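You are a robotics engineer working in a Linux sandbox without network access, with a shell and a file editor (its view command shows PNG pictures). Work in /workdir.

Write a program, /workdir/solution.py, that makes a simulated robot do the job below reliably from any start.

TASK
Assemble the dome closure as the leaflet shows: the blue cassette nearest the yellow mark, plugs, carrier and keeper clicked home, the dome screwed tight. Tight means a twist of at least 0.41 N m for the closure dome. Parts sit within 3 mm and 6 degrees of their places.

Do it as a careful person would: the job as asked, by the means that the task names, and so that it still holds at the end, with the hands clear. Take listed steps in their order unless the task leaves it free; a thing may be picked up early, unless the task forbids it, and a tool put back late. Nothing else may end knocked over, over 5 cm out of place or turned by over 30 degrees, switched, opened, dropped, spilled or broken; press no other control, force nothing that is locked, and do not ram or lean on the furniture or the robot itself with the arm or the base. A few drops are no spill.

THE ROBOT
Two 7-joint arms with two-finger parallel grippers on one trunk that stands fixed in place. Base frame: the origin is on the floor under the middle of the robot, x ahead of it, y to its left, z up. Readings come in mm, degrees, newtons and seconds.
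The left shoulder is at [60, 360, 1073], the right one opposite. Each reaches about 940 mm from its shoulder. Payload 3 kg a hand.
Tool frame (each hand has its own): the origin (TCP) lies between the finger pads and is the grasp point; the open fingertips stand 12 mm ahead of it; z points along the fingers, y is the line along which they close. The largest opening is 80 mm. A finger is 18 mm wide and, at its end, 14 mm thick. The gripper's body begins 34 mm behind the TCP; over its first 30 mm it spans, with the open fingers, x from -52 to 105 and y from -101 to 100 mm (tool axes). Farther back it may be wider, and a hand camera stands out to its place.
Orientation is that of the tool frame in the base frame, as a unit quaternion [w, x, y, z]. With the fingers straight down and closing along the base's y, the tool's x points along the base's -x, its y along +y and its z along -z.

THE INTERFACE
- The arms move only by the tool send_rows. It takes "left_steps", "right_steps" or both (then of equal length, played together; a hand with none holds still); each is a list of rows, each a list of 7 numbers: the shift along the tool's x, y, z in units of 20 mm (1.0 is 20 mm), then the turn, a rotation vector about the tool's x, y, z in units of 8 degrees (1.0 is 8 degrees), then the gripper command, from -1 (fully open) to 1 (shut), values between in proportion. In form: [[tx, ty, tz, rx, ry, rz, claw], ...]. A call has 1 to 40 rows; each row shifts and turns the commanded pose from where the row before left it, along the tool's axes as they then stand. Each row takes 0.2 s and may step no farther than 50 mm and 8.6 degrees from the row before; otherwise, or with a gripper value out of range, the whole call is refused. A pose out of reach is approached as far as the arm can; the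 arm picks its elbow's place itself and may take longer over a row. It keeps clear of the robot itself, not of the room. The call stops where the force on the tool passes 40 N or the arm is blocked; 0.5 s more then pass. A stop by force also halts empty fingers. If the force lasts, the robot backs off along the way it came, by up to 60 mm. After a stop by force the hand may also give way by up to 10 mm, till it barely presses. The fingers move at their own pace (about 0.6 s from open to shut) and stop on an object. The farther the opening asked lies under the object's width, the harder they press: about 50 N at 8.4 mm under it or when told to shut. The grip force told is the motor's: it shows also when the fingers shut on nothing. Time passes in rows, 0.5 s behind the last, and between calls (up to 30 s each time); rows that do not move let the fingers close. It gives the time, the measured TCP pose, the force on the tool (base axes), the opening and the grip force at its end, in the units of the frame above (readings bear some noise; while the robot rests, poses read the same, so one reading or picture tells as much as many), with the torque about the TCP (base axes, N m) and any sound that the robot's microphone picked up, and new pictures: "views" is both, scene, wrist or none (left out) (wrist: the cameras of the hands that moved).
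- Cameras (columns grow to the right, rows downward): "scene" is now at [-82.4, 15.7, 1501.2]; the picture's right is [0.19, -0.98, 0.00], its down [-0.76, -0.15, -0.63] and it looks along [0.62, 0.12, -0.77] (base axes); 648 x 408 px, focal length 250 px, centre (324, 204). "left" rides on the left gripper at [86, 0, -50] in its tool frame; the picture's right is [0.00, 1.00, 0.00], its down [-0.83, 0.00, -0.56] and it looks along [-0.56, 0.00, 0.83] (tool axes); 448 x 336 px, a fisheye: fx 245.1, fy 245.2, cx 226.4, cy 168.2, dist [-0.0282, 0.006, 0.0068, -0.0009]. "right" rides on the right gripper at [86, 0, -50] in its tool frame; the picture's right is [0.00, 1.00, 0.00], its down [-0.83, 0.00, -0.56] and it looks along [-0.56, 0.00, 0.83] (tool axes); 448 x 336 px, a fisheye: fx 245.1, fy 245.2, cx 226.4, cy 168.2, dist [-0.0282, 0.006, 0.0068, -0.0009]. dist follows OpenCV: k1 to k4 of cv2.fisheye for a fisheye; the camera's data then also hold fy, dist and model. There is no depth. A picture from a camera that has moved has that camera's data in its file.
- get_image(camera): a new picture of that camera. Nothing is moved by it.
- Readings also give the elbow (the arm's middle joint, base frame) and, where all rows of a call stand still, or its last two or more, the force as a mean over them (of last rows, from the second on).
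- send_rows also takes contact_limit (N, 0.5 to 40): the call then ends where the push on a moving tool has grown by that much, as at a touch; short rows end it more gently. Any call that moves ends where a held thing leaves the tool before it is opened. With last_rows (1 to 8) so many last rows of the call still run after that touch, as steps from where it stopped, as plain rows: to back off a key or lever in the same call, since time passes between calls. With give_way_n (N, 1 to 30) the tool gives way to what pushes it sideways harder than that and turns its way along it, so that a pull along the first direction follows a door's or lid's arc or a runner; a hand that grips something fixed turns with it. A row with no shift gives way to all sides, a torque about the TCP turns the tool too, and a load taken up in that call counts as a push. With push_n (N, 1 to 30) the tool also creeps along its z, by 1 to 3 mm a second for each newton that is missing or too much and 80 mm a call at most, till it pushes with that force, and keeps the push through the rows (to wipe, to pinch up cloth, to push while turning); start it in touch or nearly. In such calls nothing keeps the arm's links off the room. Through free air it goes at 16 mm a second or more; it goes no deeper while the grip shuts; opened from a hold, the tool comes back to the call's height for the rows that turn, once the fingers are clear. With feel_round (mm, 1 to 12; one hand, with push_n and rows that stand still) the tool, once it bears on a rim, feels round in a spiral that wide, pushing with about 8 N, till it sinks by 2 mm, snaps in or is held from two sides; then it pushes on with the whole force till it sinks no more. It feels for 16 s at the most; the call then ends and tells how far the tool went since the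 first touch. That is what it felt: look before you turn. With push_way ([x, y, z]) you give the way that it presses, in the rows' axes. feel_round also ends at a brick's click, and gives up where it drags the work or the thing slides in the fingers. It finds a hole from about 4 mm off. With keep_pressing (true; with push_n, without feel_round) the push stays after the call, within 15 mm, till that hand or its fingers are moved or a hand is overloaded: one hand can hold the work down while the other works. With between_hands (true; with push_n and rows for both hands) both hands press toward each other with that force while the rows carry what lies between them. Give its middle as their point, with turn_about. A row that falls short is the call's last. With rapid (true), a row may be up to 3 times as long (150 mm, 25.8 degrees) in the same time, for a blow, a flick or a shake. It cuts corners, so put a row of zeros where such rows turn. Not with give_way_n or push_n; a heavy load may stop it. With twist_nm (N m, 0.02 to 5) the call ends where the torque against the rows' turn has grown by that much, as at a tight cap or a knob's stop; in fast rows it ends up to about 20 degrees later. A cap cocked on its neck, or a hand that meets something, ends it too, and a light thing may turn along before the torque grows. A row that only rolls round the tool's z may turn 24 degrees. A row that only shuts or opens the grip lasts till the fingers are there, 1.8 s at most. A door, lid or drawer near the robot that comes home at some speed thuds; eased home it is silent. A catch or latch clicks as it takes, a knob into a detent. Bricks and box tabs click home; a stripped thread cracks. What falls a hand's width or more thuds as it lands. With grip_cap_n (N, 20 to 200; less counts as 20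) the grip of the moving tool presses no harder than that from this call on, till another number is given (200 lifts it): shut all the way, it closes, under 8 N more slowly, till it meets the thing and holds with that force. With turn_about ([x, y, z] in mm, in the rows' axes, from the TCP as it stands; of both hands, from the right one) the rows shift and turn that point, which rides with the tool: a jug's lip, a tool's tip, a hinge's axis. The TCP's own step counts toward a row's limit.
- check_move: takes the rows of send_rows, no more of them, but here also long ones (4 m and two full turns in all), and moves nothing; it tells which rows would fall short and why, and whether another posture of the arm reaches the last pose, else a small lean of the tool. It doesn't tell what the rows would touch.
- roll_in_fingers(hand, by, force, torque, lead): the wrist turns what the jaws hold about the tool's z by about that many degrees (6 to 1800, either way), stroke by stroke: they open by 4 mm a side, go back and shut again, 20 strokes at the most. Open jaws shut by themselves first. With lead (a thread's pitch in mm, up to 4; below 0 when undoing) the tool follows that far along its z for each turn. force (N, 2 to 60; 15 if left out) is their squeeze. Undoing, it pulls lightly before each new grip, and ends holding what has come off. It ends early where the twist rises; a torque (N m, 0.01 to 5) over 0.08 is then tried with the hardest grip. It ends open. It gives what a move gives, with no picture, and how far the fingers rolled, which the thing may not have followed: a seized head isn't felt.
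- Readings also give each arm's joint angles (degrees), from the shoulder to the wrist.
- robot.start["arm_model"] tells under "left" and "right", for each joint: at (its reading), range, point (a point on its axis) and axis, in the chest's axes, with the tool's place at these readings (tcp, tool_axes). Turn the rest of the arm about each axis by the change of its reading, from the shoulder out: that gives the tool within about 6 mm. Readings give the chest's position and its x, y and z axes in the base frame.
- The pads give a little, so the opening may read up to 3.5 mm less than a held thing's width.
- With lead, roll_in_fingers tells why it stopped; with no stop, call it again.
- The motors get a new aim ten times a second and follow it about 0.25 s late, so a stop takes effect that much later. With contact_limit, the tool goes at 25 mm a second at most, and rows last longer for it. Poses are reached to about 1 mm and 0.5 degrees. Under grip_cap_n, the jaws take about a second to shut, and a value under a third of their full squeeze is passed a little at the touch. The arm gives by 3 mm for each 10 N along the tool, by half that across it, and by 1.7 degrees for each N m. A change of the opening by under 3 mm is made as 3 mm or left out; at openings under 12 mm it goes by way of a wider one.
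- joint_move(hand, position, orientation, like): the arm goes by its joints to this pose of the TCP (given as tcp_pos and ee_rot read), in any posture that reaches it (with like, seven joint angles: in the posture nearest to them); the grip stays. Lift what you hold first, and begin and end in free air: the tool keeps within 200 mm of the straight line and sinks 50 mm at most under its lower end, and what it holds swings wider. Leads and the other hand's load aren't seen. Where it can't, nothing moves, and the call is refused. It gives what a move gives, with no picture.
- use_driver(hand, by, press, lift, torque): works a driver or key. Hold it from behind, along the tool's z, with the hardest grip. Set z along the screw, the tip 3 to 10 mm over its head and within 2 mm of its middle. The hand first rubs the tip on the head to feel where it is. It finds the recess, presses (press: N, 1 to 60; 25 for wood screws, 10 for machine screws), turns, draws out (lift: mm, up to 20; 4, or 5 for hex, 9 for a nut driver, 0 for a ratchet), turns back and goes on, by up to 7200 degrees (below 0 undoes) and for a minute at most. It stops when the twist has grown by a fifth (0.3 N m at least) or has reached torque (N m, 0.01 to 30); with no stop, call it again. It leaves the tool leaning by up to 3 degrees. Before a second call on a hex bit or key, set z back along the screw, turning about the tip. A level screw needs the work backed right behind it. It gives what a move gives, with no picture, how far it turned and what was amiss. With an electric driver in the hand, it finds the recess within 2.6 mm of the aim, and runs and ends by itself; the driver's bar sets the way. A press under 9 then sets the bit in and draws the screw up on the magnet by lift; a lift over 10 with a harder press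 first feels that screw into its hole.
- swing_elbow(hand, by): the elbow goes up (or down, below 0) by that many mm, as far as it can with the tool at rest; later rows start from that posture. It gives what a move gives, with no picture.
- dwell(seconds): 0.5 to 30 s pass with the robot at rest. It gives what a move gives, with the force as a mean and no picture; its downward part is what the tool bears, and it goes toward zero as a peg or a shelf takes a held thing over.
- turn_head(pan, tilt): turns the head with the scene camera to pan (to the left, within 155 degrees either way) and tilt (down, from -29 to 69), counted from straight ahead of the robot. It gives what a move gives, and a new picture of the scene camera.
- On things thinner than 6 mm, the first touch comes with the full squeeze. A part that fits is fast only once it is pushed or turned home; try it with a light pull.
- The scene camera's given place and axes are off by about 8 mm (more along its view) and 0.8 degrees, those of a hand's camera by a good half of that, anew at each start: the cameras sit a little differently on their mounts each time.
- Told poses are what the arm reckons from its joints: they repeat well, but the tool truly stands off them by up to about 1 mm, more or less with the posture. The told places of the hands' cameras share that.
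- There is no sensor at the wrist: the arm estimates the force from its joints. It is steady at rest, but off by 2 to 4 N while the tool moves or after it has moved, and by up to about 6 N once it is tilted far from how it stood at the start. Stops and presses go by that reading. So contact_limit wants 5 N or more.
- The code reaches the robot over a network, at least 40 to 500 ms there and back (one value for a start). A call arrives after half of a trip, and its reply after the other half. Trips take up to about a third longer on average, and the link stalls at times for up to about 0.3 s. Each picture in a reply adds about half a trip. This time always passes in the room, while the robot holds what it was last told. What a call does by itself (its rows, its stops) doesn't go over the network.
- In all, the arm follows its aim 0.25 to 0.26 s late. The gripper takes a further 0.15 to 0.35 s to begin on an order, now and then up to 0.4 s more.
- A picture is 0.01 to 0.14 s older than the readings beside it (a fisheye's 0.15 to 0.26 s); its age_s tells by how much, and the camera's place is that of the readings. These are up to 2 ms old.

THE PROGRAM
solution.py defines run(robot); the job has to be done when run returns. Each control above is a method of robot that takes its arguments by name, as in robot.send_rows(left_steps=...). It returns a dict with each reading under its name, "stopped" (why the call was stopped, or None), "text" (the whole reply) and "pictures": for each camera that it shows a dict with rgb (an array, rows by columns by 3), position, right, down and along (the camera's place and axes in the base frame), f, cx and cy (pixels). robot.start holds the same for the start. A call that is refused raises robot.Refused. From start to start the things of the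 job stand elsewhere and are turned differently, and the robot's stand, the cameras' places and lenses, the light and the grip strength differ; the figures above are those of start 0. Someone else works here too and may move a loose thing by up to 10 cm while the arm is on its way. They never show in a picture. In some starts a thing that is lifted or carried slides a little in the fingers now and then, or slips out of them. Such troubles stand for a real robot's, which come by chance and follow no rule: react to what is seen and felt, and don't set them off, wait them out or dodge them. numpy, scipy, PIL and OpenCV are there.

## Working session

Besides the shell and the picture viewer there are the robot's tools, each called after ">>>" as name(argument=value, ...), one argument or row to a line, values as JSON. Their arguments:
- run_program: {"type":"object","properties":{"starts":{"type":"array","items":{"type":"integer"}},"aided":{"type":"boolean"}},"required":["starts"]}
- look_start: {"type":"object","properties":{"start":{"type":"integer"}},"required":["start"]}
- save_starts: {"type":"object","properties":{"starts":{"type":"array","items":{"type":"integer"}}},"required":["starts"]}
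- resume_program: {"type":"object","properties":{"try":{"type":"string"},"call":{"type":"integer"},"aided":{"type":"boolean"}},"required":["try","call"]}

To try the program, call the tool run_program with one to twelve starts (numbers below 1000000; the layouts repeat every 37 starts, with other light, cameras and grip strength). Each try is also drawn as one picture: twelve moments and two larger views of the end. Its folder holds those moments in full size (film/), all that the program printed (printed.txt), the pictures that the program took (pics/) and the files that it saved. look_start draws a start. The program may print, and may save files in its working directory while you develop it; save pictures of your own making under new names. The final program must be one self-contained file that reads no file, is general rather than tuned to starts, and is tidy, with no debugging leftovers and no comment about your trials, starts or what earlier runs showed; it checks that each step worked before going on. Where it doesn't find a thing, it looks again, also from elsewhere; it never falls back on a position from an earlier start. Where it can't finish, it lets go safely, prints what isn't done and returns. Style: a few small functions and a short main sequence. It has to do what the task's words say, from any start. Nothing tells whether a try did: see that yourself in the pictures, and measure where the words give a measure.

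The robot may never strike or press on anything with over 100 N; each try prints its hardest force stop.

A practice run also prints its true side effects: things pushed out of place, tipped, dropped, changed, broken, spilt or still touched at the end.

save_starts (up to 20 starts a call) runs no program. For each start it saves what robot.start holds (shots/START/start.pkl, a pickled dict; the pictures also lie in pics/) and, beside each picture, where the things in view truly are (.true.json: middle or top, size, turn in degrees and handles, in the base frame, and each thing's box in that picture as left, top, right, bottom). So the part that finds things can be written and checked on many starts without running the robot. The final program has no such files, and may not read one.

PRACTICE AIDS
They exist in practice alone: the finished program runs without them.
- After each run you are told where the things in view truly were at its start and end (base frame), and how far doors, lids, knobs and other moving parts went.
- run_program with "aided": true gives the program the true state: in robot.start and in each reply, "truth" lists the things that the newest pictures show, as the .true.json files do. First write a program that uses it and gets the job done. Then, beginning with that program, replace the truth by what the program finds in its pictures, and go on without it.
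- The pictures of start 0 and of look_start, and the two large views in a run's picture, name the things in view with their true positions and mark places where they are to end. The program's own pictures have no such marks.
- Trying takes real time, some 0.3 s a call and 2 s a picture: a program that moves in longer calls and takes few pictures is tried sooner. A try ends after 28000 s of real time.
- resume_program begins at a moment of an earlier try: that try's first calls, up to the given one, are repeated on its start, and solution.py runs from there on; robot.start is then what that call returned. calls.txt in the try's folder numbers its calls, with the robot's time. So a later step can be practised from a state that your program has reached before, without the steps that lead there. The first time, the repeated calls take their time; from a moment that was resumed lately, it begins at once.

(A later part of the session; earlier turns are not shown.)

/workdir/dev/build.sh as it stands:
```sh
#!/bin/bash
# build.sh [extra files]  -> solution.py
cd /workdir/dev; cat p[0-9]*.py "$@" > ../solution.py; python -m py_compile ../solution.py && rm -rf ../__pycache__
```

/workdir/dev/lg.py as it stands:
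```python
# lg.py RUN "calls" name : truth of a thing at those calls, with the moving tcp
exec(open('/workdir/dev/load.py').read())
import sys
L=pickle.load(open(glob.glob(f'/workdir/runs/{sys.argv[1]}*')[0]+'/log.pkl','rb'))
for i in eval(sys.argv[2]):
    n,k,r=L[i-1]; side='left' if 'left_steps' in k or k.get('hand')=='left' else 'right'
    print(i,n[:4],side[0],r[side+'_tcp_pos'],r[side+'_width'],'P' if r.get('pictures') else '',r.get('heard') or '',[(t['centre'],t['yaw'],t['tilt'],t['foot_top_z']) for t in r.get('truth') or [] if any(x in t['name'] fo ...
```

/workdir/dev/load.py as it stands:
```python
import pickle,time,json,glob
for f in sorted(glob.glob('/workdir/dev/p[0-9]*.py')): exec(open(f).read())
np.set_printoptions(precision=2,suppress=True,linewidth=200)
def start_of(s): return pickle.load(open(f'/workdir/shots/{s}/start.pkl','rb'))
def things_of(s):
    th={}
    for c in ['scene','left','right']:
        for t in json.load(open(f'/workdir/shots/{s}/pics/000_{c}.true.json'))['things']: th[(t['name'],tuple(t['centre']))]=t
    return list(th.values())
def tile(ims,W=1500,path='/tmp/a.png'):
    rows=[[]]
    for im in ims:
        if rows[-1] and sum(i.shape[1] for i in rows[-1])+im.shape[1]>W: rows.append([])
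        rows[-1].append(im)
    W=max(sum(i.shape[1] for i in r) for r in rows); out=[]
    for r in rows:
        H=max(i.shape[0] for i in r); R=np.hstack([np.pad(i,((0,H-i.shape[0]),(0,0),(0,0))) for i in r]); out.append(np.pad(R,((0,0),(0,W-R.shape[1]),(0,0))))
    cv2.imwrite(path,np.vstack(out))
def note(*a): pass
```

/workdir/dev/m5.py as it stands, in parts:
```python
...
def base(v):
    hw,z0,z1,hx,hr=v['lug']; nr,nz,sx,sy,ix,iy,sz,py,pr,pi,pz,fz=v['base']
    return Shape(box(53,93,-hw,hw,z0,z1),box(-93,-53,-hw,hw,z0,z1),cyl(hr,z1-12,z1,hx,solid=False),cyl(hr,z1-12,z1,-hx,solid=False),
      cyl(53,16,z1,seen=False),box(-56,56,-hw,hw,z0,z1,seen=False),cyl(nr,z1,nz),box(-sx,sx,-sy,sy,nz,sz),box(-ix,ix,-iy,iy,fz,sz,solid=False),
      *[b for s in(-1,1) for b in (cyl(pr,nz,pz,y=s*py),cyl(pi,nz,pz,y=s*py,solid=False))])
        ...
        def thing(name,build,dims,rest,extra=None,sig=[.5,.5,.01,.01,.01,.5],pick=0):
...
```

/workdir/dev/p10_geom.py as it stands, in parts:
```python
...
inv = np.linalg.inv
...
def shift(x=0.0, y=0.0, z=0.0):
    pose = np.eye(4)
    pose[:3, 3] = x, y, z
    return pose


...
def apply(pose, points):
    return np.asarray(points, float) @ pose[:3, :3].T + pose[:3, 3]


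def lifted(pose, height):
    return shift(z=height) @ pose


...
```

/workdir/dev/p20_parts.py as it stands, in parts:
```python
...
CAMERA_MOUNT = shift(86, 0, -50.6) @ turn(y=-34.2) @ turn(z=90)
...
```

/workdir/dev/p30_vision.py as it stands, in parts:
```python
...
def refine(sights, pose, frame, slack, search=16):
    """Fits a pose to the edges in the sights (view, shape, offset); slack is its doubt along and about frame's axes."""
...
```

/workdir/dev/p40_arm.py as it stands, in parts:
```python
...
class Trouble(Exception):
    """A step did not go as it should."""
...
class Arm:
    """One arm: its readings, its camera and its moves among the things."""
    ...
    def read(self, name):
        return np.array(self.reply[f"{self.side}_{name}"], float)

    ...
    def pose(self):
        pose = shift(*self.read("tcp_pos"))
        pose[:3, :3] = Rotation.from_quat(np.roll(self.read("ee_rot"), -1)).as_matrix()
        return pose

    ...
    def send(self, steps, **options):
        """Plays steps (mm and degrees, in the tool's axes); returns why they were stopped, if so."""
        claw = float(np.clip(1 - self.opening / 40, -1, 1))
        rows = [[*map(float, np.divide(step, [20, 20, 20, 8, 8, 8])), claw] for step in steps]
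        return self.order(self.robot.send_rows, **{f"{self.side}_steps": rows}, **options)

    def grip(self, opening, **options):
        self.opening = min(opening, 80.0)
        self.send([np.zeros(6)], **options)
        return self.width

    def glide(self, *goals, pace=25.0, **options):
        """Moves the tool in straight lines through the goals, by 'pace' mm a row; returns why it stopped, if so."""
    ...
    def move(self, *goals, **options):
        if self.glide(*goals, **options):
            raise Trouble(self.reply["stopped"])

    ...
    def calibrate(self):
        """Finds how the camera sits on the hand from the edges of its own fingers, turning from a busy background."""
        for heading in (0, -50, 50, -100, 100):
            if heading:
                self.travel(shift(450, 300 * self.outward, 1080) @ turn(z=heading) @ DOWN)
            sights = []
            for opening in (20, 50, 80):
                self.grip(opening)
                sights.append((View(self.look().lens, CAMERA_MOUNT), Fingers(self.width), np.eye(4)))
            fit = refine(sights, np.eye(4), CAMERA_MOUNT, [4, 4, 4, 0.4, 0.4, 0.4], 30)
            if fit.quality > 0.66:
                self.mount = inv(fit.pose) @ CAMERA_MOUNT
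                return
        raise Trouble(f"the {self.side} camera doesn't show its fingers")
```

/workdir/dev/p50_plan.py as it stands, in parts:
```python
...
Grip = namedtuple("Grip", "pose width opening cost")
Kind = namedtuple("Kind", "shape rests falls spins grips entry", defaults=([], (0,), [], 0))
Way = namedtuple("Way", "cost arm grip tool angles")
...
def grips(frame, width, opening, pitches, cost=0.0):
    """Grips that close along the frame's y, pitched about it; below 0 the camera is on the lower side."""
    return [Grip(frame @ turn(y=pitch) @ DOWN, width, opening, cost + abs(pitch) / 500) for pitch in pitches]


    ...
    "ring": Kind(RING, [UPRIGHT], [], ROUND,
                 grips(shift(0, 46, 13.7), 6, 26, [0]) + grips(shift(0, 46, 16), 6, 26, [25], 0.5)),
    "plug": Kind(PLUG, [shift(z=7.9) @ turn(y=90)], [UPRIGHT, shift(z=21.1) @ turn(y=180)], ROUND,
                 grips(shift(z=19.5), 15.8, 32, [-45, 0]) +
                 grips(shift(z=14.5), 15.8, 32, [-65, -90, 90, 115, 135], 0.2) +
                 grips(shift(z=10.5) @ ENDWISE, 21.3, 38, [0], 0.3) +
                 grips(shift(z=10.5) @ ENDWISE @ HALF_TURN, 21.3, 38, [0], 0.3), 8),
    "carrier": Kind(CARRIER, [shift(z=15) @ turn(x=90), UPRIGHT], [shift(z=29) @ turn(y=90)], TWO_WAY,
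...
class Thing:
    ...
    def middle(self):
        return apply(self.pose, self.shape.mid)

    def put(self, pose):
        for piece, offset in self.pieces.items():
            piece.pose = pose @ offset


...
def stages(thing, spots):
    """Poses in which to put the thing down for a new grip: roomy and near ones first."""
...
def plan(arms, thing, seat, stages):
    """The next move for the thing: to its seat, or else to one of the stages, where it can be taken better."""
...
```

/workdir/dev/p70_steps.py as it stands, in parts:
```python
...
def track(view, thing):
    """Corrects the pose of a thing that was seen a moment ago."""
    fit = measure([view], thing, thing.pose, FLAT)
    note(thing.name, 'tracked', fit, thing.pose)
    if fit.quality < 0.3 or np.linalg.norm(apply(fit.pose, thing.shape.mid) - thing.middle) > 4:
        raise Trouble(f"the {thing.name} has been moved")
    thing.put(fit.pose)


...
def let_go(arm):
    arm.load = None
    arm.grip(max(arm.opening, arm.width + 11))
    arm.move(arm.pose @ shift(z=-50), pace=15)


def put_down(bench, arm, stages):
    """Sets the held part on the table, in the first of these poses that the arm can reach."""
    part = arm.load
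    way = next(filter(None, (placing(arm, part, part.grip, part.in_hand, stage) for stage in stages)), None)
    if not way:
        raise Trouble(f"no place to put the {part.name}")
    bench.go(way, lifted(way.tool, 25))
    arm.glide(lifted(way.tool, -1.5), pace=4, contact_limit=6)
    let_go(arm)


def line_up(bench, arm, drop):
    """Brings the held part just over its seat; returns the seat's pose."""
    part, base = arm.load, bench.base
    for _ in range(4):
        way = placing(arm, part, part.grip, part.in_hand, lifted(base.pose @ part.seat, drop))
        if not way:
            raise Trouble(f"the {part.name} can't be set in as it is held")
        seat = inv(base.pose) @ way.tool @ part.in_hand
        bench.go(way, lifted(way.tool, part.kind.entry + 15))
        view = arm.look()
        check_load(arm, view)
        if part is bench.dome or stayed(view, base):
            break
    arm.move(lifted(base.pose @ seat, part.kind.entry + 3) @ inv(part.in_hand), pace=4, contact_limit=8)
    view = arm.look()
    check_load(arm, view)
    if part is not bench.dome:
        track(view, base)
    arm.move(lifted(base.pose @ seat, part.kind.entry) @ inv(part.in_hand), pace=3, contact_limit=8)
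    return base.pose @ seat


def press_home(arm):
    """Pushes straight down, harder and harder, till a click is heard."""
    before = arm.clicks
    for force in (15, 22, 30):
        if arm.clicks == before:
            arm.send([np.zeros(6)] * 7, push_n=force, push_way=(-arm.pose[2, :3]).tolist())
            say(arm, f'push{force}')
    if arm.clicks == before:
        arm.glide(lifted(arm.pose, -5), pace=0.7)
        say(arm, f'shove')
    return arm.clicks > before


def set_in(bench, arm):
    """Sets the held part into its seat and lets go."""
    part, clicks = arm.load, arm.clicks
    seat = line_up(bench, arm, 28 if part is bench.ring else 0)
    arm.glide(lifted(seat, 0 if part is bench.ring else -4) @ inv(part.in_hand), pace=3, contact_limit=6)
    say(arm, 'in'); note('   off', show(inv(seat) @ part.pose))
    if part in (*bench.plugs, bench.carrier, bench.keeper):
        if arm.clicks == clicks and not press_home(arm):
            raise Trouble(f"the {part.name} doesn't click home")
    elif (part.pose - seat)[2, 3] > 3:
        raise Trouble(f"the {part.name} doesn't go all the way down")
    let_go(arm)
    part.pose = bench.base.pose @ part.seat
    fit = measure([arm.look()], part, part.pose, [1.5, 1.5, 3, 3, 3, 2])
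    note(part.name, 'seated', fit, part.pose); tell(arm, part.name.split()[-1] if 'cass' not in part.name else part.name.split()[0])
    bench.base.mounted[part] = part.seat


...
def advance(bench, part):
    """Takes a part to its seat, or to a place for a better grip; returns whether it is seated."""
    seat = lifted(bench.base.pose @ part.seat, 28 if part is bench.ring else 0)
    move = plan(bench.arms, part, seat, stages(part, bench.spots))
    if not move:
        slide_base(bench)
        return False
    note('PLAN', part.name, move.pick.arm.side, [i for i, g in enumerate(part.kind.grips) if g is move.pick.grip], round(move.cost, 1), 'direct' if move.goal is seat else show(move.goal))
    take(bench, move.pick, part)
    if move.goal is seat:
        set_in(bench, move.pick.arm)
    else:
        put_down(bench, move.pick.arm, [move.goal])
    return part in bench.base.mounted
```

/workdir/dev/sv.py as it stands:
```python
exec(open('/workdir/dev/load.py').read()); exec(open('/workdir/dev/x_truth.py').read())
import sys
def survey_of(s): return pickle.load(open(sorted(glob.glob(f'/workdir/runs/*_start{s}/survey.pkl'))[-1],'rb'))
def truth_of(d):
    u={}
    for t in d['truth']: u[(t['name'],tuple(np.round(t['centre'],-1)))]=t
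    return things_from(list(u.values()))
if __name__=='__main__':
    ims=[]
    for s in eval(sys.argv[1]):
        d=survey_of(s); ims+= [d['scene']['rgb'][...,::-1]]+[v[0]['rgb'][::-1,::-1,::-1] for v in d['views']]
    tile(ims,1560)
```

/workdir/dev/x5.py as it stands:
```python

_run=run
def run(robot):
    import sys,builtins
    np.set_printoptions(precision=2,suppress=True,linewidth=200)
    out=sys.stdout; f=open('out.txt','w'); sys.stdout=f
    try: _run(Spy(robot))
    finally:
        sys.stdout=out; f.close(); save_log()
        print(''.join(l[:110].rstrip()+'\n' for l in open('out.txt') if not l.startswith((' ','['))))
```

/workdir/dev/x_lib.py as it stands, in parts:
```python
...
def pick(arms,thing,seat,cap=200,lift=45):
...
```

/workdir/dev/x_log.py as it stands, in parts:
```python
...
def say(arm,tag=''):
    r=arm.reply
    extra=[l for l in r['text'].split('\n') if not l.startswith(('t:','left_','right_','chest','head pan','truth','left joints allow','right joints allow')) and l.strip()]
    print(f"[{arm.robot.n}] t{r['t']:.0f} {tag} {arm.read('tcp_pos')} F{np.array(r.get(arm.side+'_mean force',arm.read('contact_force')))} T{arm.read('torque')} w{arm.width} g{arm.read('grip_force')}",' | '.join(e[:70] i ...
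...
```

View /tmp/a.png

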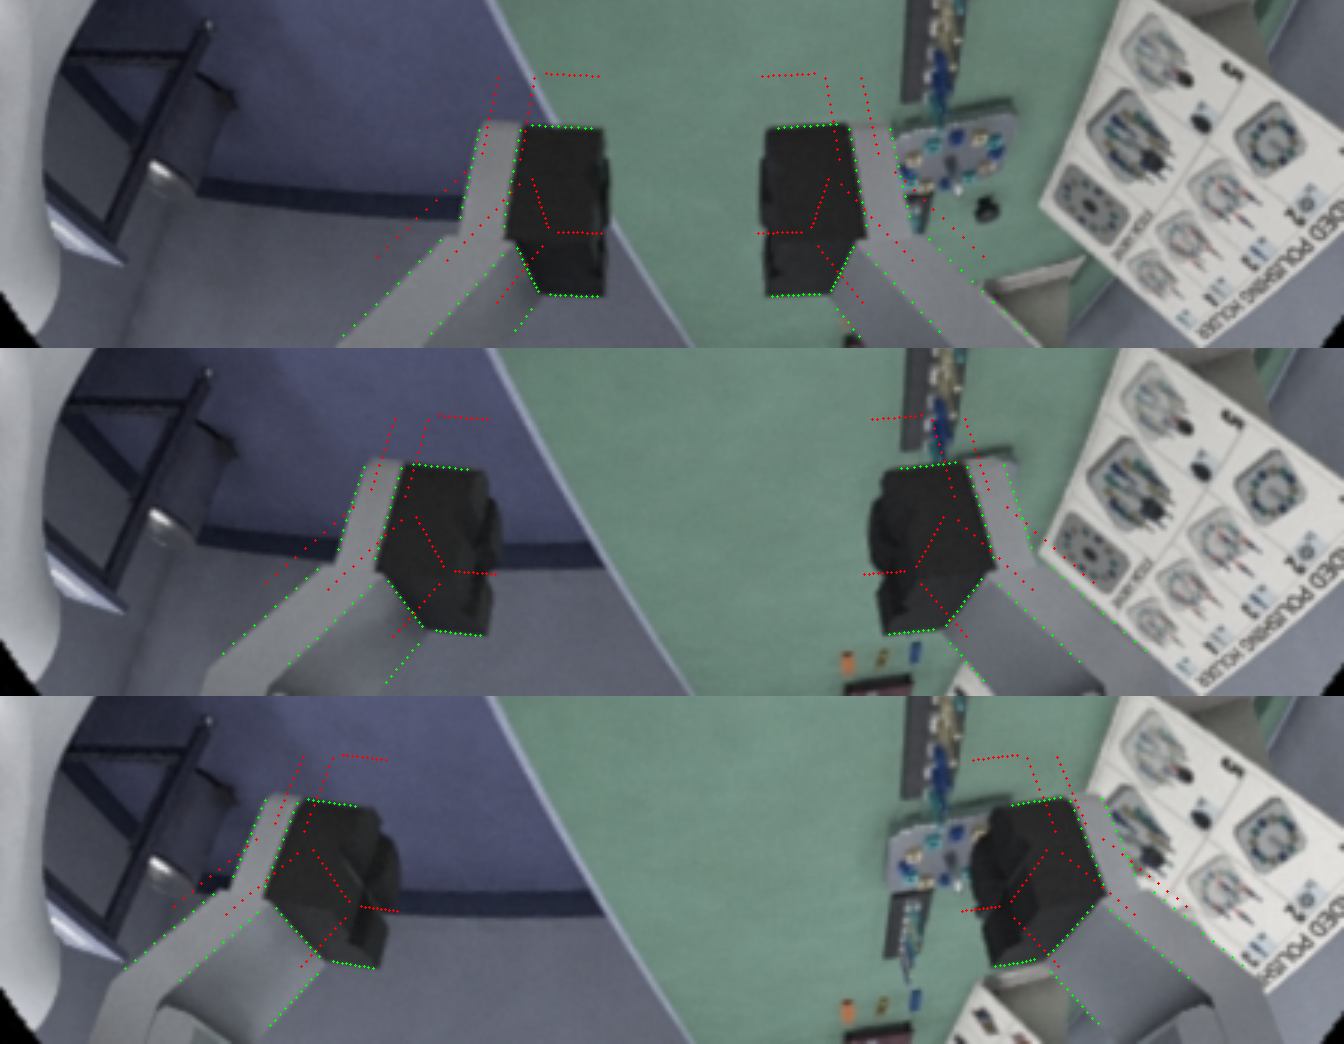

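```bash
cd /workdir/dev; cat > ed.py <<'E'
def sub(f,a,b,n=1):
    s=open(f).read(); assert s.count(a)>=1,(f,a); open(f,'w').write(s.replace(a,b) if n==0 else s.replace(a,b,n))
E
python - <<'E'
from ed import sub
sub('p40_arm.py','''            fit = refine(sights, np.eye(4), CAMERA_MOUNT, [4, 4, 4, 0.4, 0.4, 0.4], 30)
''','''            fit = max((refine(sights, CAMERA_MOUNT @ shift(*offset) @ inv(CAMERA_MOUNT), CAMERA_MOUNT, [4, 4, 4, 0.4, 0.4, 0.4])
                       for offset in product((-9, -3, 3, 9), (-9, -3, 3, 9), range(-18, 19, 6))), key=lambda f: f.quality)
''')
sub('p50_plan.py','"shape rests falls spins grips entry", defaults=([], (0,), [], 0))','"shape rests falls spins grips entry drop", defaults=([], (0,), [], 0, 0))')
sub('p50_plan.py','6, 26, [25], 0.5)),','6, 26, [25], 0.5), 0, 28),')
sub('p50_plan.py','grips(shift(z=19.5), 15.8, 32, [-45, 0])','grips(shift(z=22), 15.8, 32, [-45, 0])')
sub('p50_plan.py','21.3, 38, [0], 0.3), 8),','21.3, 38, [0], 0.3), 6, 3),')
sub('p70_steps.py','''    if fit.quality < 0.3 or np.linalg.norm(apply(fit.pose, thing.shape.mid) - thing.middle) > 4:
        raise Trouble(f"the {thing.name} has been moved")
    thing.put(fit.pose)
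''','''    if fit.count > 40:
        if fit.quality < 0.25 or np.linalg.norm(apply(fit.pose, thing.shape.mid) - thing.middle) > 4:
            raise Trouble(f"the {thing.name} has been moved")
        thing.put(fit.pose)
''')
sub('p70_steps.py','''contact_limit=6)
    let_go(arm)
''','''contact_limit=6)
    let_go(arm)
    part.pose = way.tool @ part.in_hand
''')
sub('p70_steps.py','def line_up(bench, arm, drop)','def line_up(bench, arm)')
sub('p70_steps.py','lifted(base.pose @ part.seat, drop))','lifted(base.pose @ part.seat, part.kind.drop))')
sub('p70_steps.py','line_up(bench, arm, 28 if part is bench.ring else 0)','line_up(bench, arm)')
sub('p70_steps.py','lifted(bench.base.pose @ part.seat, 28 if part is bench.ring else 0)','lifted(bench.base.pose @ part.seat, part.kind.drop)')
s=open('p70_steps.py').read()
a=s.index('def press_home'); b=s.index('def set_in')
s=s[:a]+'''def press_home(arm, seat):
    """Pushes the held part straight down till it clicks; where it doesn't, grips it higher up and pushes harder."""
    before = arm.clicks
    for force in (15, 22, 30, None, 22, 30):
        if force:
            arm.send([np.zeros(6)] * 7, push_n=force, push_way=(-arm.pose[2, :3]).tolist())
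            say(arm, f'push{force}')
        elif (arm.load.pose - seat)[2, 3] < 4:
            part, arm.load = arm.load, None
            arm.grip(part.grip.width + 6)
            arm.move(lifted(arm.pose, 3), pace=3)
            arm.grip(0)
            arm.load, part.in_hand = part, inv(arm.pose) @ part.pose
        if arm.clicks > before:
            return True
    arm.glide(lifted(arm.pose, -12), pace=0.7)
    say(arm, f'shove')
    return arm.clicks > before


'''+s[b:]
s=s.replace('not press_home(arm):','not press_home(arm, seat):')
open('p70_steps.py','w').write(s)
E
cat > t8.py <<'E'
exec(open('/workdir/dev/sv.py').read().split("\nif __n"+"ame__")[0])
class R: pass
SEATS=[('ring',shift(z=52)),('plug0',shift(0,29,47.3)),('plug1',shift(0,-29,47.3)),('carrier',shift(z=44.3)),('green',shift(0,9,54)),('orange',shift(0,0,54)),('blue',shift(0,-9,54)),('keeper',shift(z=124.3)),('dome',shift(z=41))]
def hull_spots(T):
    P=np.array([t.middle[:2] for n,t in T.items() if n!='leaflet'],np.float32)
    H=cv2.convexHull(P)
    return np.array([(x,y) for x in range(250,950,20) for y in range(-600,600,20) if cv2.pointPolygonTest(H,(x,y),True)>=0],float)
def world(s):
    d=survey_of(s); r=R(); r.start=d['start']; T=truth_of(d); things=T['base'].things
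    return T,[Arm(r,x,things) for x in('left','right')]
def gi(th,g): return [i for i,h in enumerate(th.kind.grips) if h is g][0]
if __name__=='__main__':
  for s in eval(sys.argv[1]):
    T,arms=world(s); spots=hull_spots(T); out=[]; t0=time.time()
    for n,rel in SEATS:
        th=T[n]; seat=T['base'].pose@rel; txt=n[:2]+':'
        if len(sys.argv)<3 or n.rstrip('01') in sys.argv[2]:
          for k in range(4):
            m=plan(arms,th,seat,stages(th,spots))
            if not m: txt+='XX'; break
            txt+=f"{m.pick.arm.side[0]}{gi(th,m.pick.grip)}({m.cost:.1f})"
            th.pose=m.goal
            if m.goal is seat: break
          else: txt+='XX'
          out.append(txt)
        th.pose=T['base'].pose@shift(z=24) if n=='ring' else lifted(seat,-3) if 'plug' in n else seat
    print(s,f'{time.time()-t0:.0f}s',' '.join(out),flush=True)
E
export OMP_NUM_THREADS=1 OPENBLAS_NUM_THREADS=1; python t8.py "range(37,55)" plug,carrier > /tmp/o1 2>&1 & python t8.py "range(55,74)" plug,carrier >/tmp/o2 2>&1; wait; cat /tmp/o1 /tmp/o2
```

```text
37 13s pl:l7(2.7)l0(1.7) pl:r0(1.5) ca:r9(1.8)l0(0.7)
38 18s pl:r7(2.4)l0(0.9) pl:l8(2.9)l0(0.9) ca:r10(2.2)l0(0.7)
39 10s pl:r8(2.2)l0(1.1) pl:r0(1.1) ca:r0(0.6)
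40 9s pl:r0(1.2) pl:l7(2.2)l0(1.2) ca:r10(2.6)r0(1.1)
41 12s pl:l8(2.3)l0(1.2) pl:r0(0.9) ca:l0(0.6)
42 9s pl:l3(2.3)l0(1.1) pl:l0(1.2) ca:r0(2.4)
43 4s pl:l0(0.9) pl:r0(2.6) ca:l0(0.7)
44 9s pl:r0(0.9) pl:r4(2.5)l0(1.3) ca:r0(0.6)
45 13s pl:l0(1.0) pl:l4(2.2)l0(1.0) ca:l4(1.6)r0(0.6)
46 15s pl:r8(2.4)l0(1.2) pl:l7(2.2)r0(1.0) ca:l5(1.9)r0(0.9)
47 23s pl:l8(2.5)r0(1.1) pl:l8(2.3)r0(1.1) ca:l2(2.9)r0(0.9)
48 45s pl:l2(2.5)l0(1.4) pl:r8(2.5)l0(1.4) ca:l0(0.5)
49 14s pl:l5(2.7)l0(1.2) pl:l0(1.2) ca:l3(1.7)l0(0.7)
50 14s pl:l7(2.0)l0(1.0) pl:r0(1.0) ca:l2(1.6)l0(0.6)
51 28s pl:r8(2.3)l0(1.2) pl:r8(2.2)l0(1.1) ca:l0(0.4)
52 10s pl:r0(0.9) pl:r0(1.1) ca:r2(1.6)r0(0.7)
53 45s pl:l7(2.8)l0(1.2) pl:r5(2.6)r0(1.2) ca:r0(0.7)
54 26s pl:l7(3.3)l0(1.4) pl:r6(5.0)r4(2.7)l0(1.4) ca:r0(1.2)
55 24s pl:l7(2.3)l0(1.2) pl:r7(2.7)l0(1.6) ca:l0(2.5)r1(0.2)
56 54s pl:l7(2.8)l0(1.6) pl:r5(3.0)l0(1.5) ca:l0(1.4)
57 16s pl:r8(2.2)l0(1.0) pl:r8(2.2)l0(1.1) ca:l0(0.6)
58 12s pl:l7(2.2)l0(1.0) pl:l0(1.2) ca:r4(1.9)l0(0.8)
59 63s pl:r0(1.2) pl:r0(1.8) ca:r5(0.6)r0(2.7)r1(0.3)
60 18s pl:r8(2.4)l0(1.2) pl:l3(2.7)l0(1.2) ca:r3(2.9)r0(1.9)
61 11s pl:r8(2.4)l0(1.2) pl:l0(1.2) ca:r0(0.7)
62 22s pl:r8(2.6)l0(1.2) pl:l7(3.5)r0(1.0) ca:l0(0.5)
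63 16s pl:r8(2.8)l0(1.4) pl:r0(1.3) ca:l9(4.0)r0(1.2)
64 17s pl:l0(1.9) pl:l8(2.2)r0(1.0) ca:r0(0.7)
65 18s pl:l0(0.9) pl:l7(3.8)r0(2.2) ca:r9(1.6)l0(0.6)
66 12s pl:r0(0.9) pl:r5(3.0)l0(1.3) ca:l2(2.2)r0(1.2)
67 18s pl:l4(2.7)r0(1.2) pl:r8(2.2)l0(1.0) ca:l8(1.6)l0(0.6)
68 18s pl:l7(2.6)l0(1.2) pl:l7(2.5)r0(1.2) ca:r3(2.9)r0(1.9)
69 24s pl:r0(1.1) pl:l7(2.2)l0(1.1) ca:r0(0.5)
70 6s pl:l0(1.2) pl:l0(0.9) ca:r0(0.6)
71 18s pl:r8(2.5)l0(1.2) pl:r4(2.5)l0(1.2) ca:l0(1.7)
72 19s pl:l7(2.5)r0(1.3) pl:r8(2.7)r0(1.0) ca:r9(2.4)l0(1.3)
73 15s pl:r8(2.1)r0(1.0) pl:r2(2.2)r0(1.0) ca:r0(0.5)
```

```bash
cd /workdir/dev; ./build.sh x_truth.py x_log.py x5.py
```

```text
(no output)
```

>>> run_program(
  starts=[37,38,40,41],
  aided=true,
)

```text
start 37: the program ran to its end; ended at 257 s after 103 calls; force stops 2, the hardest at 41 N; side effects: none; picture: runs/029_start37/film.png
truly, at the start (base frame, mm): closure base middle [559.0, 185.0, 766.0], turned -32.0 degrees; blue splice cassette middle [454.0, 367.0, 788.0], turned -22.0 degrees; orange splice cassette middle [469.0, 406.0, 788.0], turned -22.0 degrees; green splice cassette middle [438.0, 328.0, 788.0], turned -22.0 degrees; sealing ring middle [660.0, -31.0, 744.0], turned 150.0 degrees; port plug middle [697.0, 210.0, 748.0], turned 79.0 degrees; port plug middle [502.0, 49.0, 748.0], turned -75.0 degrees; cassette carrier middle [357.0, 234.0, 755.0], turned -170.0 degrees; cassette keeper middle [799.0, 14.0, 747.0], turned 18.0 degrees; closure dome middle [877.0, 117.0, 787.0], turned -97.0 degrees; slotted stand middle [454.0, 367.0, 753.0], turned -22.0 degrees; leaflet middle [884.0, 409.0, 873.0], turned -43.0 degrees
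truly, at the end (base frame, mm): closure base middle [567.0, 93.0, 772.0], turned -1.0 degrees; blue splice cassette middle [454.0, 367.0, 788.0], turned -22.0 degrees; orange splice cassette middle [469.0, 406.0, 788.0], turned -22.0 degrees; green splice cassette middle [438.0, 328.0, 788.0], turned -22.0 degrees; sealing ring middle [558.0, 88.0, 744.0], turned 88.0 degrees; port plug middle [547.0, 55.0, 748.0], turned -103.0 degrees; port plug middle [502.0, 49.0, 748.0], turned -75.0 degrees; cassette carrier middle [357.0, 234.0, 755.0], turned -170.0 degrees; cassette keeper middle [799.0, 14.0, 747.0], turned 18.0 degrees; closure dome middle [877.0, 117.0, 787.0], turned -97.0 degrees; slotted stand middle [454.0, 367.0, 753.0], turned -22.0 degrees
first plug: the first plug doesn't click home; trying again
Stopped: stopped in row 18 (left hand): the force on the tool passed its limit at 40 N (the readings are from

start 38: the program ran to its end; ended at 594 s after 272 calls; force stops 0; side effects: none; picture: runs/029_start38/film.png
truly, at the start (base frame, mm): closure base middle [558.0, 102.0, 766.0], turned -46.0 degrees; blue splice cassette middle [487.0, 245.0, 788.0], turned -44.0 degrees; orange splice cassette middle [516.0, 276.0, 788.0], turned -44.0 degrees; green splice cassette middle [458.0, 215.0, 788.0], turned -44.0 degrees; sealing ring middle [667.0, -92.0, 744.0], turned -153.0 degrees; port plug middle [602.0, 178.0, 748.0], turned 149.0 degrees; port plug middle [596.0, 327.0, 748.0], turned 129.0 degrees; cassette carrier middle [364.0, 257.0, 755.0], turned 71.0 degrees; cassette keeper middle [431.0, 4.0, 747.0], turned -89.0 degrees; closure dome middle [778.0, 40.0, 787.0], turned 52.0 degrees; slotted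 stand middle [487.0, 245.0, 753.0], turned -44.0 degrees; leaflet middle [815.0, 330.0, 873.0], turned -40.0 degrees
truly, at the end (base frame, mm): closure base middle [570.0, 98.0, 766.0], turned -135.0 degrees; blue splice cassette middle [487.0, 245.0, 788.0], turned -44.0 degrees; orange splice cassette middle [516.0, 276.0, 788.0], turned -44.0 degrees; green splice cassette middle [458.0, 215.0, 788.0], turned -44.0 degrees; sealing ring middle [570.0, 97.0, 768.0], turned 176.0 degrees; port plug middle [590.0, 78.0, 795.0], turned -39.0 degrees; port plug middle [501.0, -23.0, 751.0], turned -69.0 degrees; cassette carrier middle [364.0, 257.0, 755.0], turned 71.0 degrees; cassette keeper middle [430.0, 4.0, 747.0], turned -89.0 degrees; closure dome middle [778.0, 40.0, 787.0], turned 52.0 degrees
second plug: the second plug has slid in the fingers; trying again
second plug: stopped in row 5 (left hand): the held thing left the tool; the commanded pose is now the measure
Stopped: the second plug keeps failing. Not done: the second plug isn't set in, the carrier isn't set in, the

start 40: the program ran to its end; ended at 923 s after 443 calls; force stops 0; side effects: none; picture: runs/029_start40/film.png
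truly, at the start (base frame, mm): closure base middle [621.0, 102.0, 766.0], turned 89.0 degrees; blue splice cassette middle [443.0, 164.0, 788.0], turned -45.0 degrees; orange splice cassette middle [473.0, 194.0, 788.0], turned -45.0 degrees; green splice cassette middle [414.0, 134.0, 788.0], turned -45.0 degrees; sealing ring middle [715.0, -97.0, 744.0], turned 170.0 degrees; port plug middle [482.0, -9.0, 748.0], turned 143.0 degrees; port plug middle [529.0, 297.0, 748.0], turned 6.0 degrees; cassette carrier middle [356.0, 91.0, 755.0], turned 45.0 degrees; cassette keeper middle [616.0, -151.0, 747.0], turned -27.0 degrees; closure dome middle [818.0, -13.0, 787.0], turned 122.0 degrees; slotted stand middle [443.0, 164.0, 753.0], turned -45.0 degrees; leaflet middle [832.0, 289.0, 873.0], turned -45.0 degrees
truly, at the end (base frame, mm): closure base middle [619.0, 102.0, 766.0], turned 87.0 degrees; sealing ring middle [619.0, 102.0, 768.0], turned -172.0 degrees; closure dome middle [619.0, 102.0, 844.0], turned 76.0 degrees
carrier: it found no way there; nothing moved; trying again
dome: the twist doesn't rise; trying again
The closure is assembled and its dome is tight.

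start 41: the program ran to its end; ended at 491 s after 213 calls; force stops 0; side effects: none; picture: runs/029_start41/film.png
truly, at the start (base frame, mm): closure base middle [500.0, -16.0, 766.0], turned -106.0 degrees; blue splice cassette middle [490.0, 218.0, 788.0], turned -91.0 degrees; orange splice cassette middle [532.0, 217.0, 788.0], turned -91.0 degrees; green splice cassette middle [448.0, 219.0, 788.0], turned -91.0 degrees; sealing ring middle [372.0, -237.0, 744.0], turned -18.0 degrees; port plug middle [626.0, 85.0, 748.0], turned -126.0 degrees; port plug middle [288.0, -18.0, 748.0], turned -92.0 degrees; cassette carrier middle [304.0, -91.0, 755.0], turned 12.0 degrees; cassette keeper middle [361.0, 191.0, 747.0], turned 126.0 degrees; closure dome middle [546.0, -228.0, 787.0], turned 96.0 degrees; slotted stand middle [490.0, 218.0, 753.0], turned -91.0 degrees; leaflet middle [798.0, -80.0, 873.0], turned -91.0 degrees
truly, at the end (base frame, mm): closure base middle [489.0, -20.0, 766.0], turned -180.0 degrees; blue splice cassette middle [490.0, 218.0, 788.0], turned -91.0 degrees; orange splice cassette middle [532.0, 217.0, 788.0], turned -91.0 degrees; green splice cassette middle [448.0, 219.0, 788.0], turned -91.0 degrees; sealing ring middle [490.0, -20.0, 768.0], turned -158.0 degrees; port plug middle [626.0, 85.0, 748.0], turned -126.0 degrees; port plug middle [288.0, -18.0, 748.0], turned -92.0 degrees; cassette carrier middle [304.0, -91.0, 755.0], turned 12.0 degrees; cassette keeper middle [361.0, 191.0, 747.0], turned 126.0 degrees; closure dome middle [546.0, -228.0, 787.0], turned 96.0 degrees
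Stopped: the first plug keeps failing. Not done: the first plug isn't set in, the second plug isn't set in, th
```

```bash
cd /workdir/runs; sed -n 23,60p 029_start37/out.txt | cut -c1-170; echo ==38; sed -n 23,120p 029_start38/out.txt | grep -v "held\|tracked" | cut -c1-150; echo ==41;  sed -n 23,60p 029_start41/out.txt | grep -v "held\|tracked"| cut -c1-150
```

```text
  PLAN first plug left [7] 2.7 [ 600.6   20.   747.9 -127.3    0.   127.3]
  first plug found q0.62 n121 [ 0.7  0.8 -0.1  0.5 -0.  -0. ]
  first plug tracked q0.54 n125 [ 0.2  0.1 -0.  -0.   0.   0. ]
  first plug held q0.87 n74 [ 0.2  0.3 -0.3 -0.1  0.  -0.2]
  PLAN first plug left [0] 1.7 direct
  first plug found q0.68 n140 [-0.9  1.2  0.1  0.3 -0.1 -0. ]
  first plug tracked q0.65 n144 [ 0.4 -0.   0.  -0.2 -0.   0. ]
  first plug held q0.70 n96 [ 1.4  0.  -1.4  0.1 -0.6 -0.1]
  first plug held q0.70 n96 [-0.   0.   0.1  0.1 -0.2 -0.1]
  base found q0.61 n610 [-0.6 -0.3 -0.1  0.3  0.   0.2]
  first plug held q0.50 n113 [ 3.6  0.2 -2.1 -0.   6.5 -0.1]
  base tracked q0.63 n582 [ 0.1  0.3 -0.1  0.1  0.  -0. ]
[88] t222 in [574.2 212.1 813.5] F[-0.4 -0.7 -1. ] T[ 0.02 -0.03  0.11] w14.6 g43.6 stopped in row 3 (left hand): the force on the tool changed by as much
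     off [-0.7 -0.   2.3  0.1 -0.1  0.3]
[89] t224 push15 [574.4 212.2 813.4] F[-3.14 -0.48 14.22] T[-0.14  0.19  0.08] w14.6 g44.1 
[90] t227 push22 [574.8 212.7 813.2] F[-3.45  1.53 20.77] T[-0.2   0.21  0.07] w14.6 g43.9 
[91] t229 push30 [575.6 214.  811.3] F[-4.09  4.99 27.57] T[-0.1   0.15 -0.13] w14.7 g44.6 
[95] t235 push22 [574.6 211.7 804.1] F[-3.45 -0.01 20.22] T[ 0.27 -0.22  0.16] w17.3 g43.8 
[96] t238 push30 [574.6 211.8 804.1] F[-6.66  0.16 29.63] T[ 0.17 -0.27  0.18] w17.3 g43.9 
[97] t240 shove [575.7 212.7 804. ] F[-1.4 -0.4  4.1] T[ 0.05 -0.34  0.  ] w17.3 g43.7 stops so far: 1, the hardest at 41 N | stopped in row 7 (left hand): the force on t
first plug: the first plug doesn't click home; trying again
[97] t240 TROUBLE [575.7 212.7 804. ] F[-1.4 -0.4  4.1] T[ 0.05 -0.34  0.  ] w17.3 g43.7 stops so far: 1, the hardest at 41 N | stopped in row 7 (left hand): the force on
[97] t157 TROUBLE [ 300.4 -460.4 1129.3] F[ 0.2  0.9 -0.9] T[-0.14  0.18  0.01] w17.0 g0.2 
Stopped: stopped in row 18 (left hand): the force on the tool passed its limit at 40 N (the readings are from after the stop); the commanded pose is now the measured one.
==38
  PLAN first plug left [7] 3.2 [ 540.6  -20.   747.9 -127.3    0.   127.3]
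  first plug found q0.50 n120 [1.5 0.5 0.  0.3 0.  0. ]
  PLAN first plug left [0] 1.8 direct
  first plug found q0.60 n140 [ 0.6  2.  -3.6 -1.3 -0.4  0. ]
  base found q0.54 n585 [ 0.8 -0.2 -0.1  0.5  0.1 -0.8]
[88] t210 in [583.8 128.9 811.1] F[-1.8  2.9  2.9] T[-0.11  0.18 -0.17] w14.5 g40.8 stopped in row 4 (left hand): the force on the tool changed by as 
     off [-0.6  0.3  2.1  0.1 -0.1  0.3]
[89] t212 push15 [583.8 129.4 807.2] F[-2.56  3.   11.35] T[-0.37  0.41 -0.26] w14.5 g41.1 
[90] t214 push22 [583.9 129.5 807.1] F[-4.91  3.43 20.94] T[-0.39  0.49 -0.27] w14.9 g41.3 
[91] t216 push30 [584.1 129.4 806. ] F[-7.63  2.89 29.04] T[-0.13  0.5  -0.37] w14.9 g40.9 heard: snap
  first plug seated q0.64 n85 [ 0.3 -0.5 -0.5  1.5 -0.6  0. ]
   truth port plug [581.0, 123.0, 795.0] 50.0 0 [784.0, 806.0]
   truth port plug [596.0, 327.0, 748.0] 129.0 90 [740.0, 756.0]
  PLAN second plug left [8] 2.8 [ 537.5  -12.5  747.9  100.8   41.8 -100.8]
  second plug found q0.65 n141 [ 0.3 -0.2 -0.1  0.2 -0.   0. ]
  PLAN second plug left [0] 0.9 direct
  second plug found q0.63 n139 [-0.5  0.1  0.   0.3  0.1 -0. ]
  base found q0.51 n404 [ 2.2  1.8  0.2 -0.2 -0.   0.2]
second plug: the second plug has slid in the fingers; trying again
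[124] t280 TROUBLE [544.1  89.9 819.5] F[1.25 0.81 0.58] T[-0.18  0.14 -0.23] w14.5 g41.2 
[124] t148 TROUBLE [ 299.8 -459.5 1129.6] F[ 1.6 -1.2  0.1] T[0.03 0.14 0.11] w16.8 g0.1 
  base found q0.59 n779 [-0.4  0.1 -0.3  0.  -0.3 -0.1]
  second plug found q0.75 n142 [-0.  -0.4 -0.7  0.5  0.3  0. ]
  PLAN second plug left [0] 1.8 direct
  second plug found q0.68 n139 [ 0.7  0.4  0.1 -0.4 -0.3  0. ]
[149] t148 TROUBLE [ 299.8 -459.5 1129.6] F[ 1.6 -1.2  0.1] T[0.03 0.14 0.11] w16.8 g0.1 
  base found q0.61 n765 [ 0.1 -0.8 -0.3 -0.1 -0.3 -0.1]
  second plug found q0.64 n150 [-40.4  -3.6 -32.2 -45.1  78.2  -0.1]
  SLIDE right [559.7 103.3 739.8   0.1  -0.5 -46.7] [610.  20. 740.   0.   0. 180.]
  base found q0.62 n514 [ 0.2  0.2  0.6 -0.1  0.2 -0.1]
  base found q0.70 n791 [-0.4 -0.7  0.  -0.1 -0.2  0.4]
  SLIDE right [ 609.6   19.3  740.    -0.2    0.1 -179.6] [ 570.  100.  740.   -0.   -0. -135.]
  base found q0.65 n520 [ 0.7  0.7  0.4 -0.   0.4  0. ]
  base found q0.68 n791 [-0.5 -0.1  0.3 -0.1 -0.1 -0.3]
  SLIDE right [ 569.5   99.9  740.3   -0.1    0.1 -135.3] [ 570.  100.  740.   -0.   -0. -135.]
  base found q0.69 n482 [0.7 0.3 0.3 0.1 0.3 0.1]
  base found q0.68 n803 [-0.2 -1.   0.3 -0.  -0.1 -0.3]
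  SLIDE right [ 569.8   99.   740.3   -0.2   -0.  -135.3] [ 570.  100.  740.   -0.   -0. -135.]
  base found q0.67 n517 [ 0.5  0.7 -0.  -0.1  0.3  0.1]
  base found q0.69 n792 [ 0.5 -0.1  0.2 -0.1 -0.  -0.3]
  SLIDE right [ 570.5   99.9  740.2   -0.1    0.1 -135.3] [ 570.  100.  740.   -0.   -0. -135.]
  base found q0.71 n516 [-0.1  0.6  0.3 -0.   0.3  0.1]
  base found q0.65 n794 [ 0.3 -0.4  0.3 -0.1 -0.1 -0.3]
  SLIDE right [ 570.3   99.6  740.3   -0.1    0.  -135.3] [ 570.  100.  740.   -0.   -0. -135.]
  base found q0.70 n518 [ 0.6  0.9  0.2 -0.1  0.4  0.1]
  base found q0.70 n803 [-1.3 -1.5  0.4 -0.  -0.2  0.1]
  SLIDE right [ 568.7   98.5  740.4   -0.2   -0.  -134.9] [ 570.  100.  740.   -0.   -0. -135.]
  base found q0.68 n519 [ 0.8  0.8  0.2 -0.   0.5 -0.2]
  base found q0.66 n793 [-0.4 -2.7  0.   0.  -0.1 -0.4]
Stopped: the second plug keeps failing. Not done: the second plug isn't set in, the carrier isn't set in, the green cassette isn't set in, the orange 
==41
  SLIDE right [ 499.4  -16.   740.1    0.2   -0.1 -106.1] [ 490.  -20.  740.   -0.   -0. -135.]
  base found q0.51 n450 [0.4 0.8 0.2 0.  0.1 0.2]
  base found q0.61 n696 [ 0.9 -0.7 -0.3 -0.1  0.3 -0.7]
  SLIDE left [ 490.9  -20.7  739.7    0.4    0.2 -135.7] [490. -20. 740.   0.   0. 180.]
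  base found q0.67 n444 [-1.  -0.5  0.2  0.1 -0.4  0. ]
  base found q0.66 n700 [ 0.6 -0.5 -0.   0.   0.2  0.3]
  SLIDE left [ 490.6  -20.5  740.     0.3   -0.  -179.7] [490. -20. 740.   0.   0. 180.]
  base found q0.64 n441 [-0.6  0.1 -0.   0.1 -0.1 -0. ]
  base found q0.69 n703 [-0.2 -0.6 -0.1  0.   0.1 -0. ]
  SLIDE left [489.8 -20.6 739.9  -0.2   0.  180. ] [490. -20. 740.   0.   0. 180.]
  base found q0.67 n443 [-0.2  0.1  0.1  0.  -0.  -0. ]
  base found q0.66 n710 [-1.4 -0.  -0.2 -0.   0.2  0.2]
  SLIDE left [ 488.6  -20.   739.8    0.3    0.  -179.8] [490. -20. 740.   0.   0. 180.]
  base found q0.67 n441 [ 0.1  0.1  0.1  0.  -0.1 -0.1]
  base found q0.67 n709 [-0.4  0.3  0.  -0.1  0.2  0.4]
  SLIDE left [ 489.6  -19.7  740.     0.3    0.1 -179.6] [490. -20. 740.   0.   0. 180.]
  base found q0.64 n444 [-0.6 -0.1 -0.3  0.1 -0.1 -0.1]
  base found q0.69 n706 [-0.2 -0.1 -0.1  0.   0.2  0. ]
  SLIDE left [ 489.8  -20.1  739.9    0.3   -0.  -180. ] [490. -20. 740.   0.   0. 180.]
  base found q0.67 n442 [-0.1  0.3  0.   0.1 -0.  -0.1]
  base found q0.67 n705 [ 0.1 -0.2 -0.2  0.   0.2 -0.1]
  SLIDE left [490.1 -20.2 739.8  -0.3   0.  179.9] [490. -20. 740.   0.   0. 180.]
  base found q0.67 n442 [-0.5  0.4  0.1  0.  -0.  -0. ]
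  base found q0.67 n707 [ 0.6  0.  -0.1 -0.   0.2 -0.4]
  SLIDE left [490.6 -20.  739.9  -0.3  -0.  179.6] [490. -20. 740.   0.   0. 180.]
  base found q0.69 n442 [-0.5  0.2 -0.1  0.  -0.1  0.1]
  base found q0.65 n706 [-0.7 -0.4 -0.1  0.   0.1  0.2]
  SLIDE left [ 489.3  -20.4  739.9    0.2   -0.  -179.8] [490. -20. 740.   0.   0. 180.]
  base found q0.65 n443 [-0.3  0.3  0.1 -0.  -0.1 -0.2]
```

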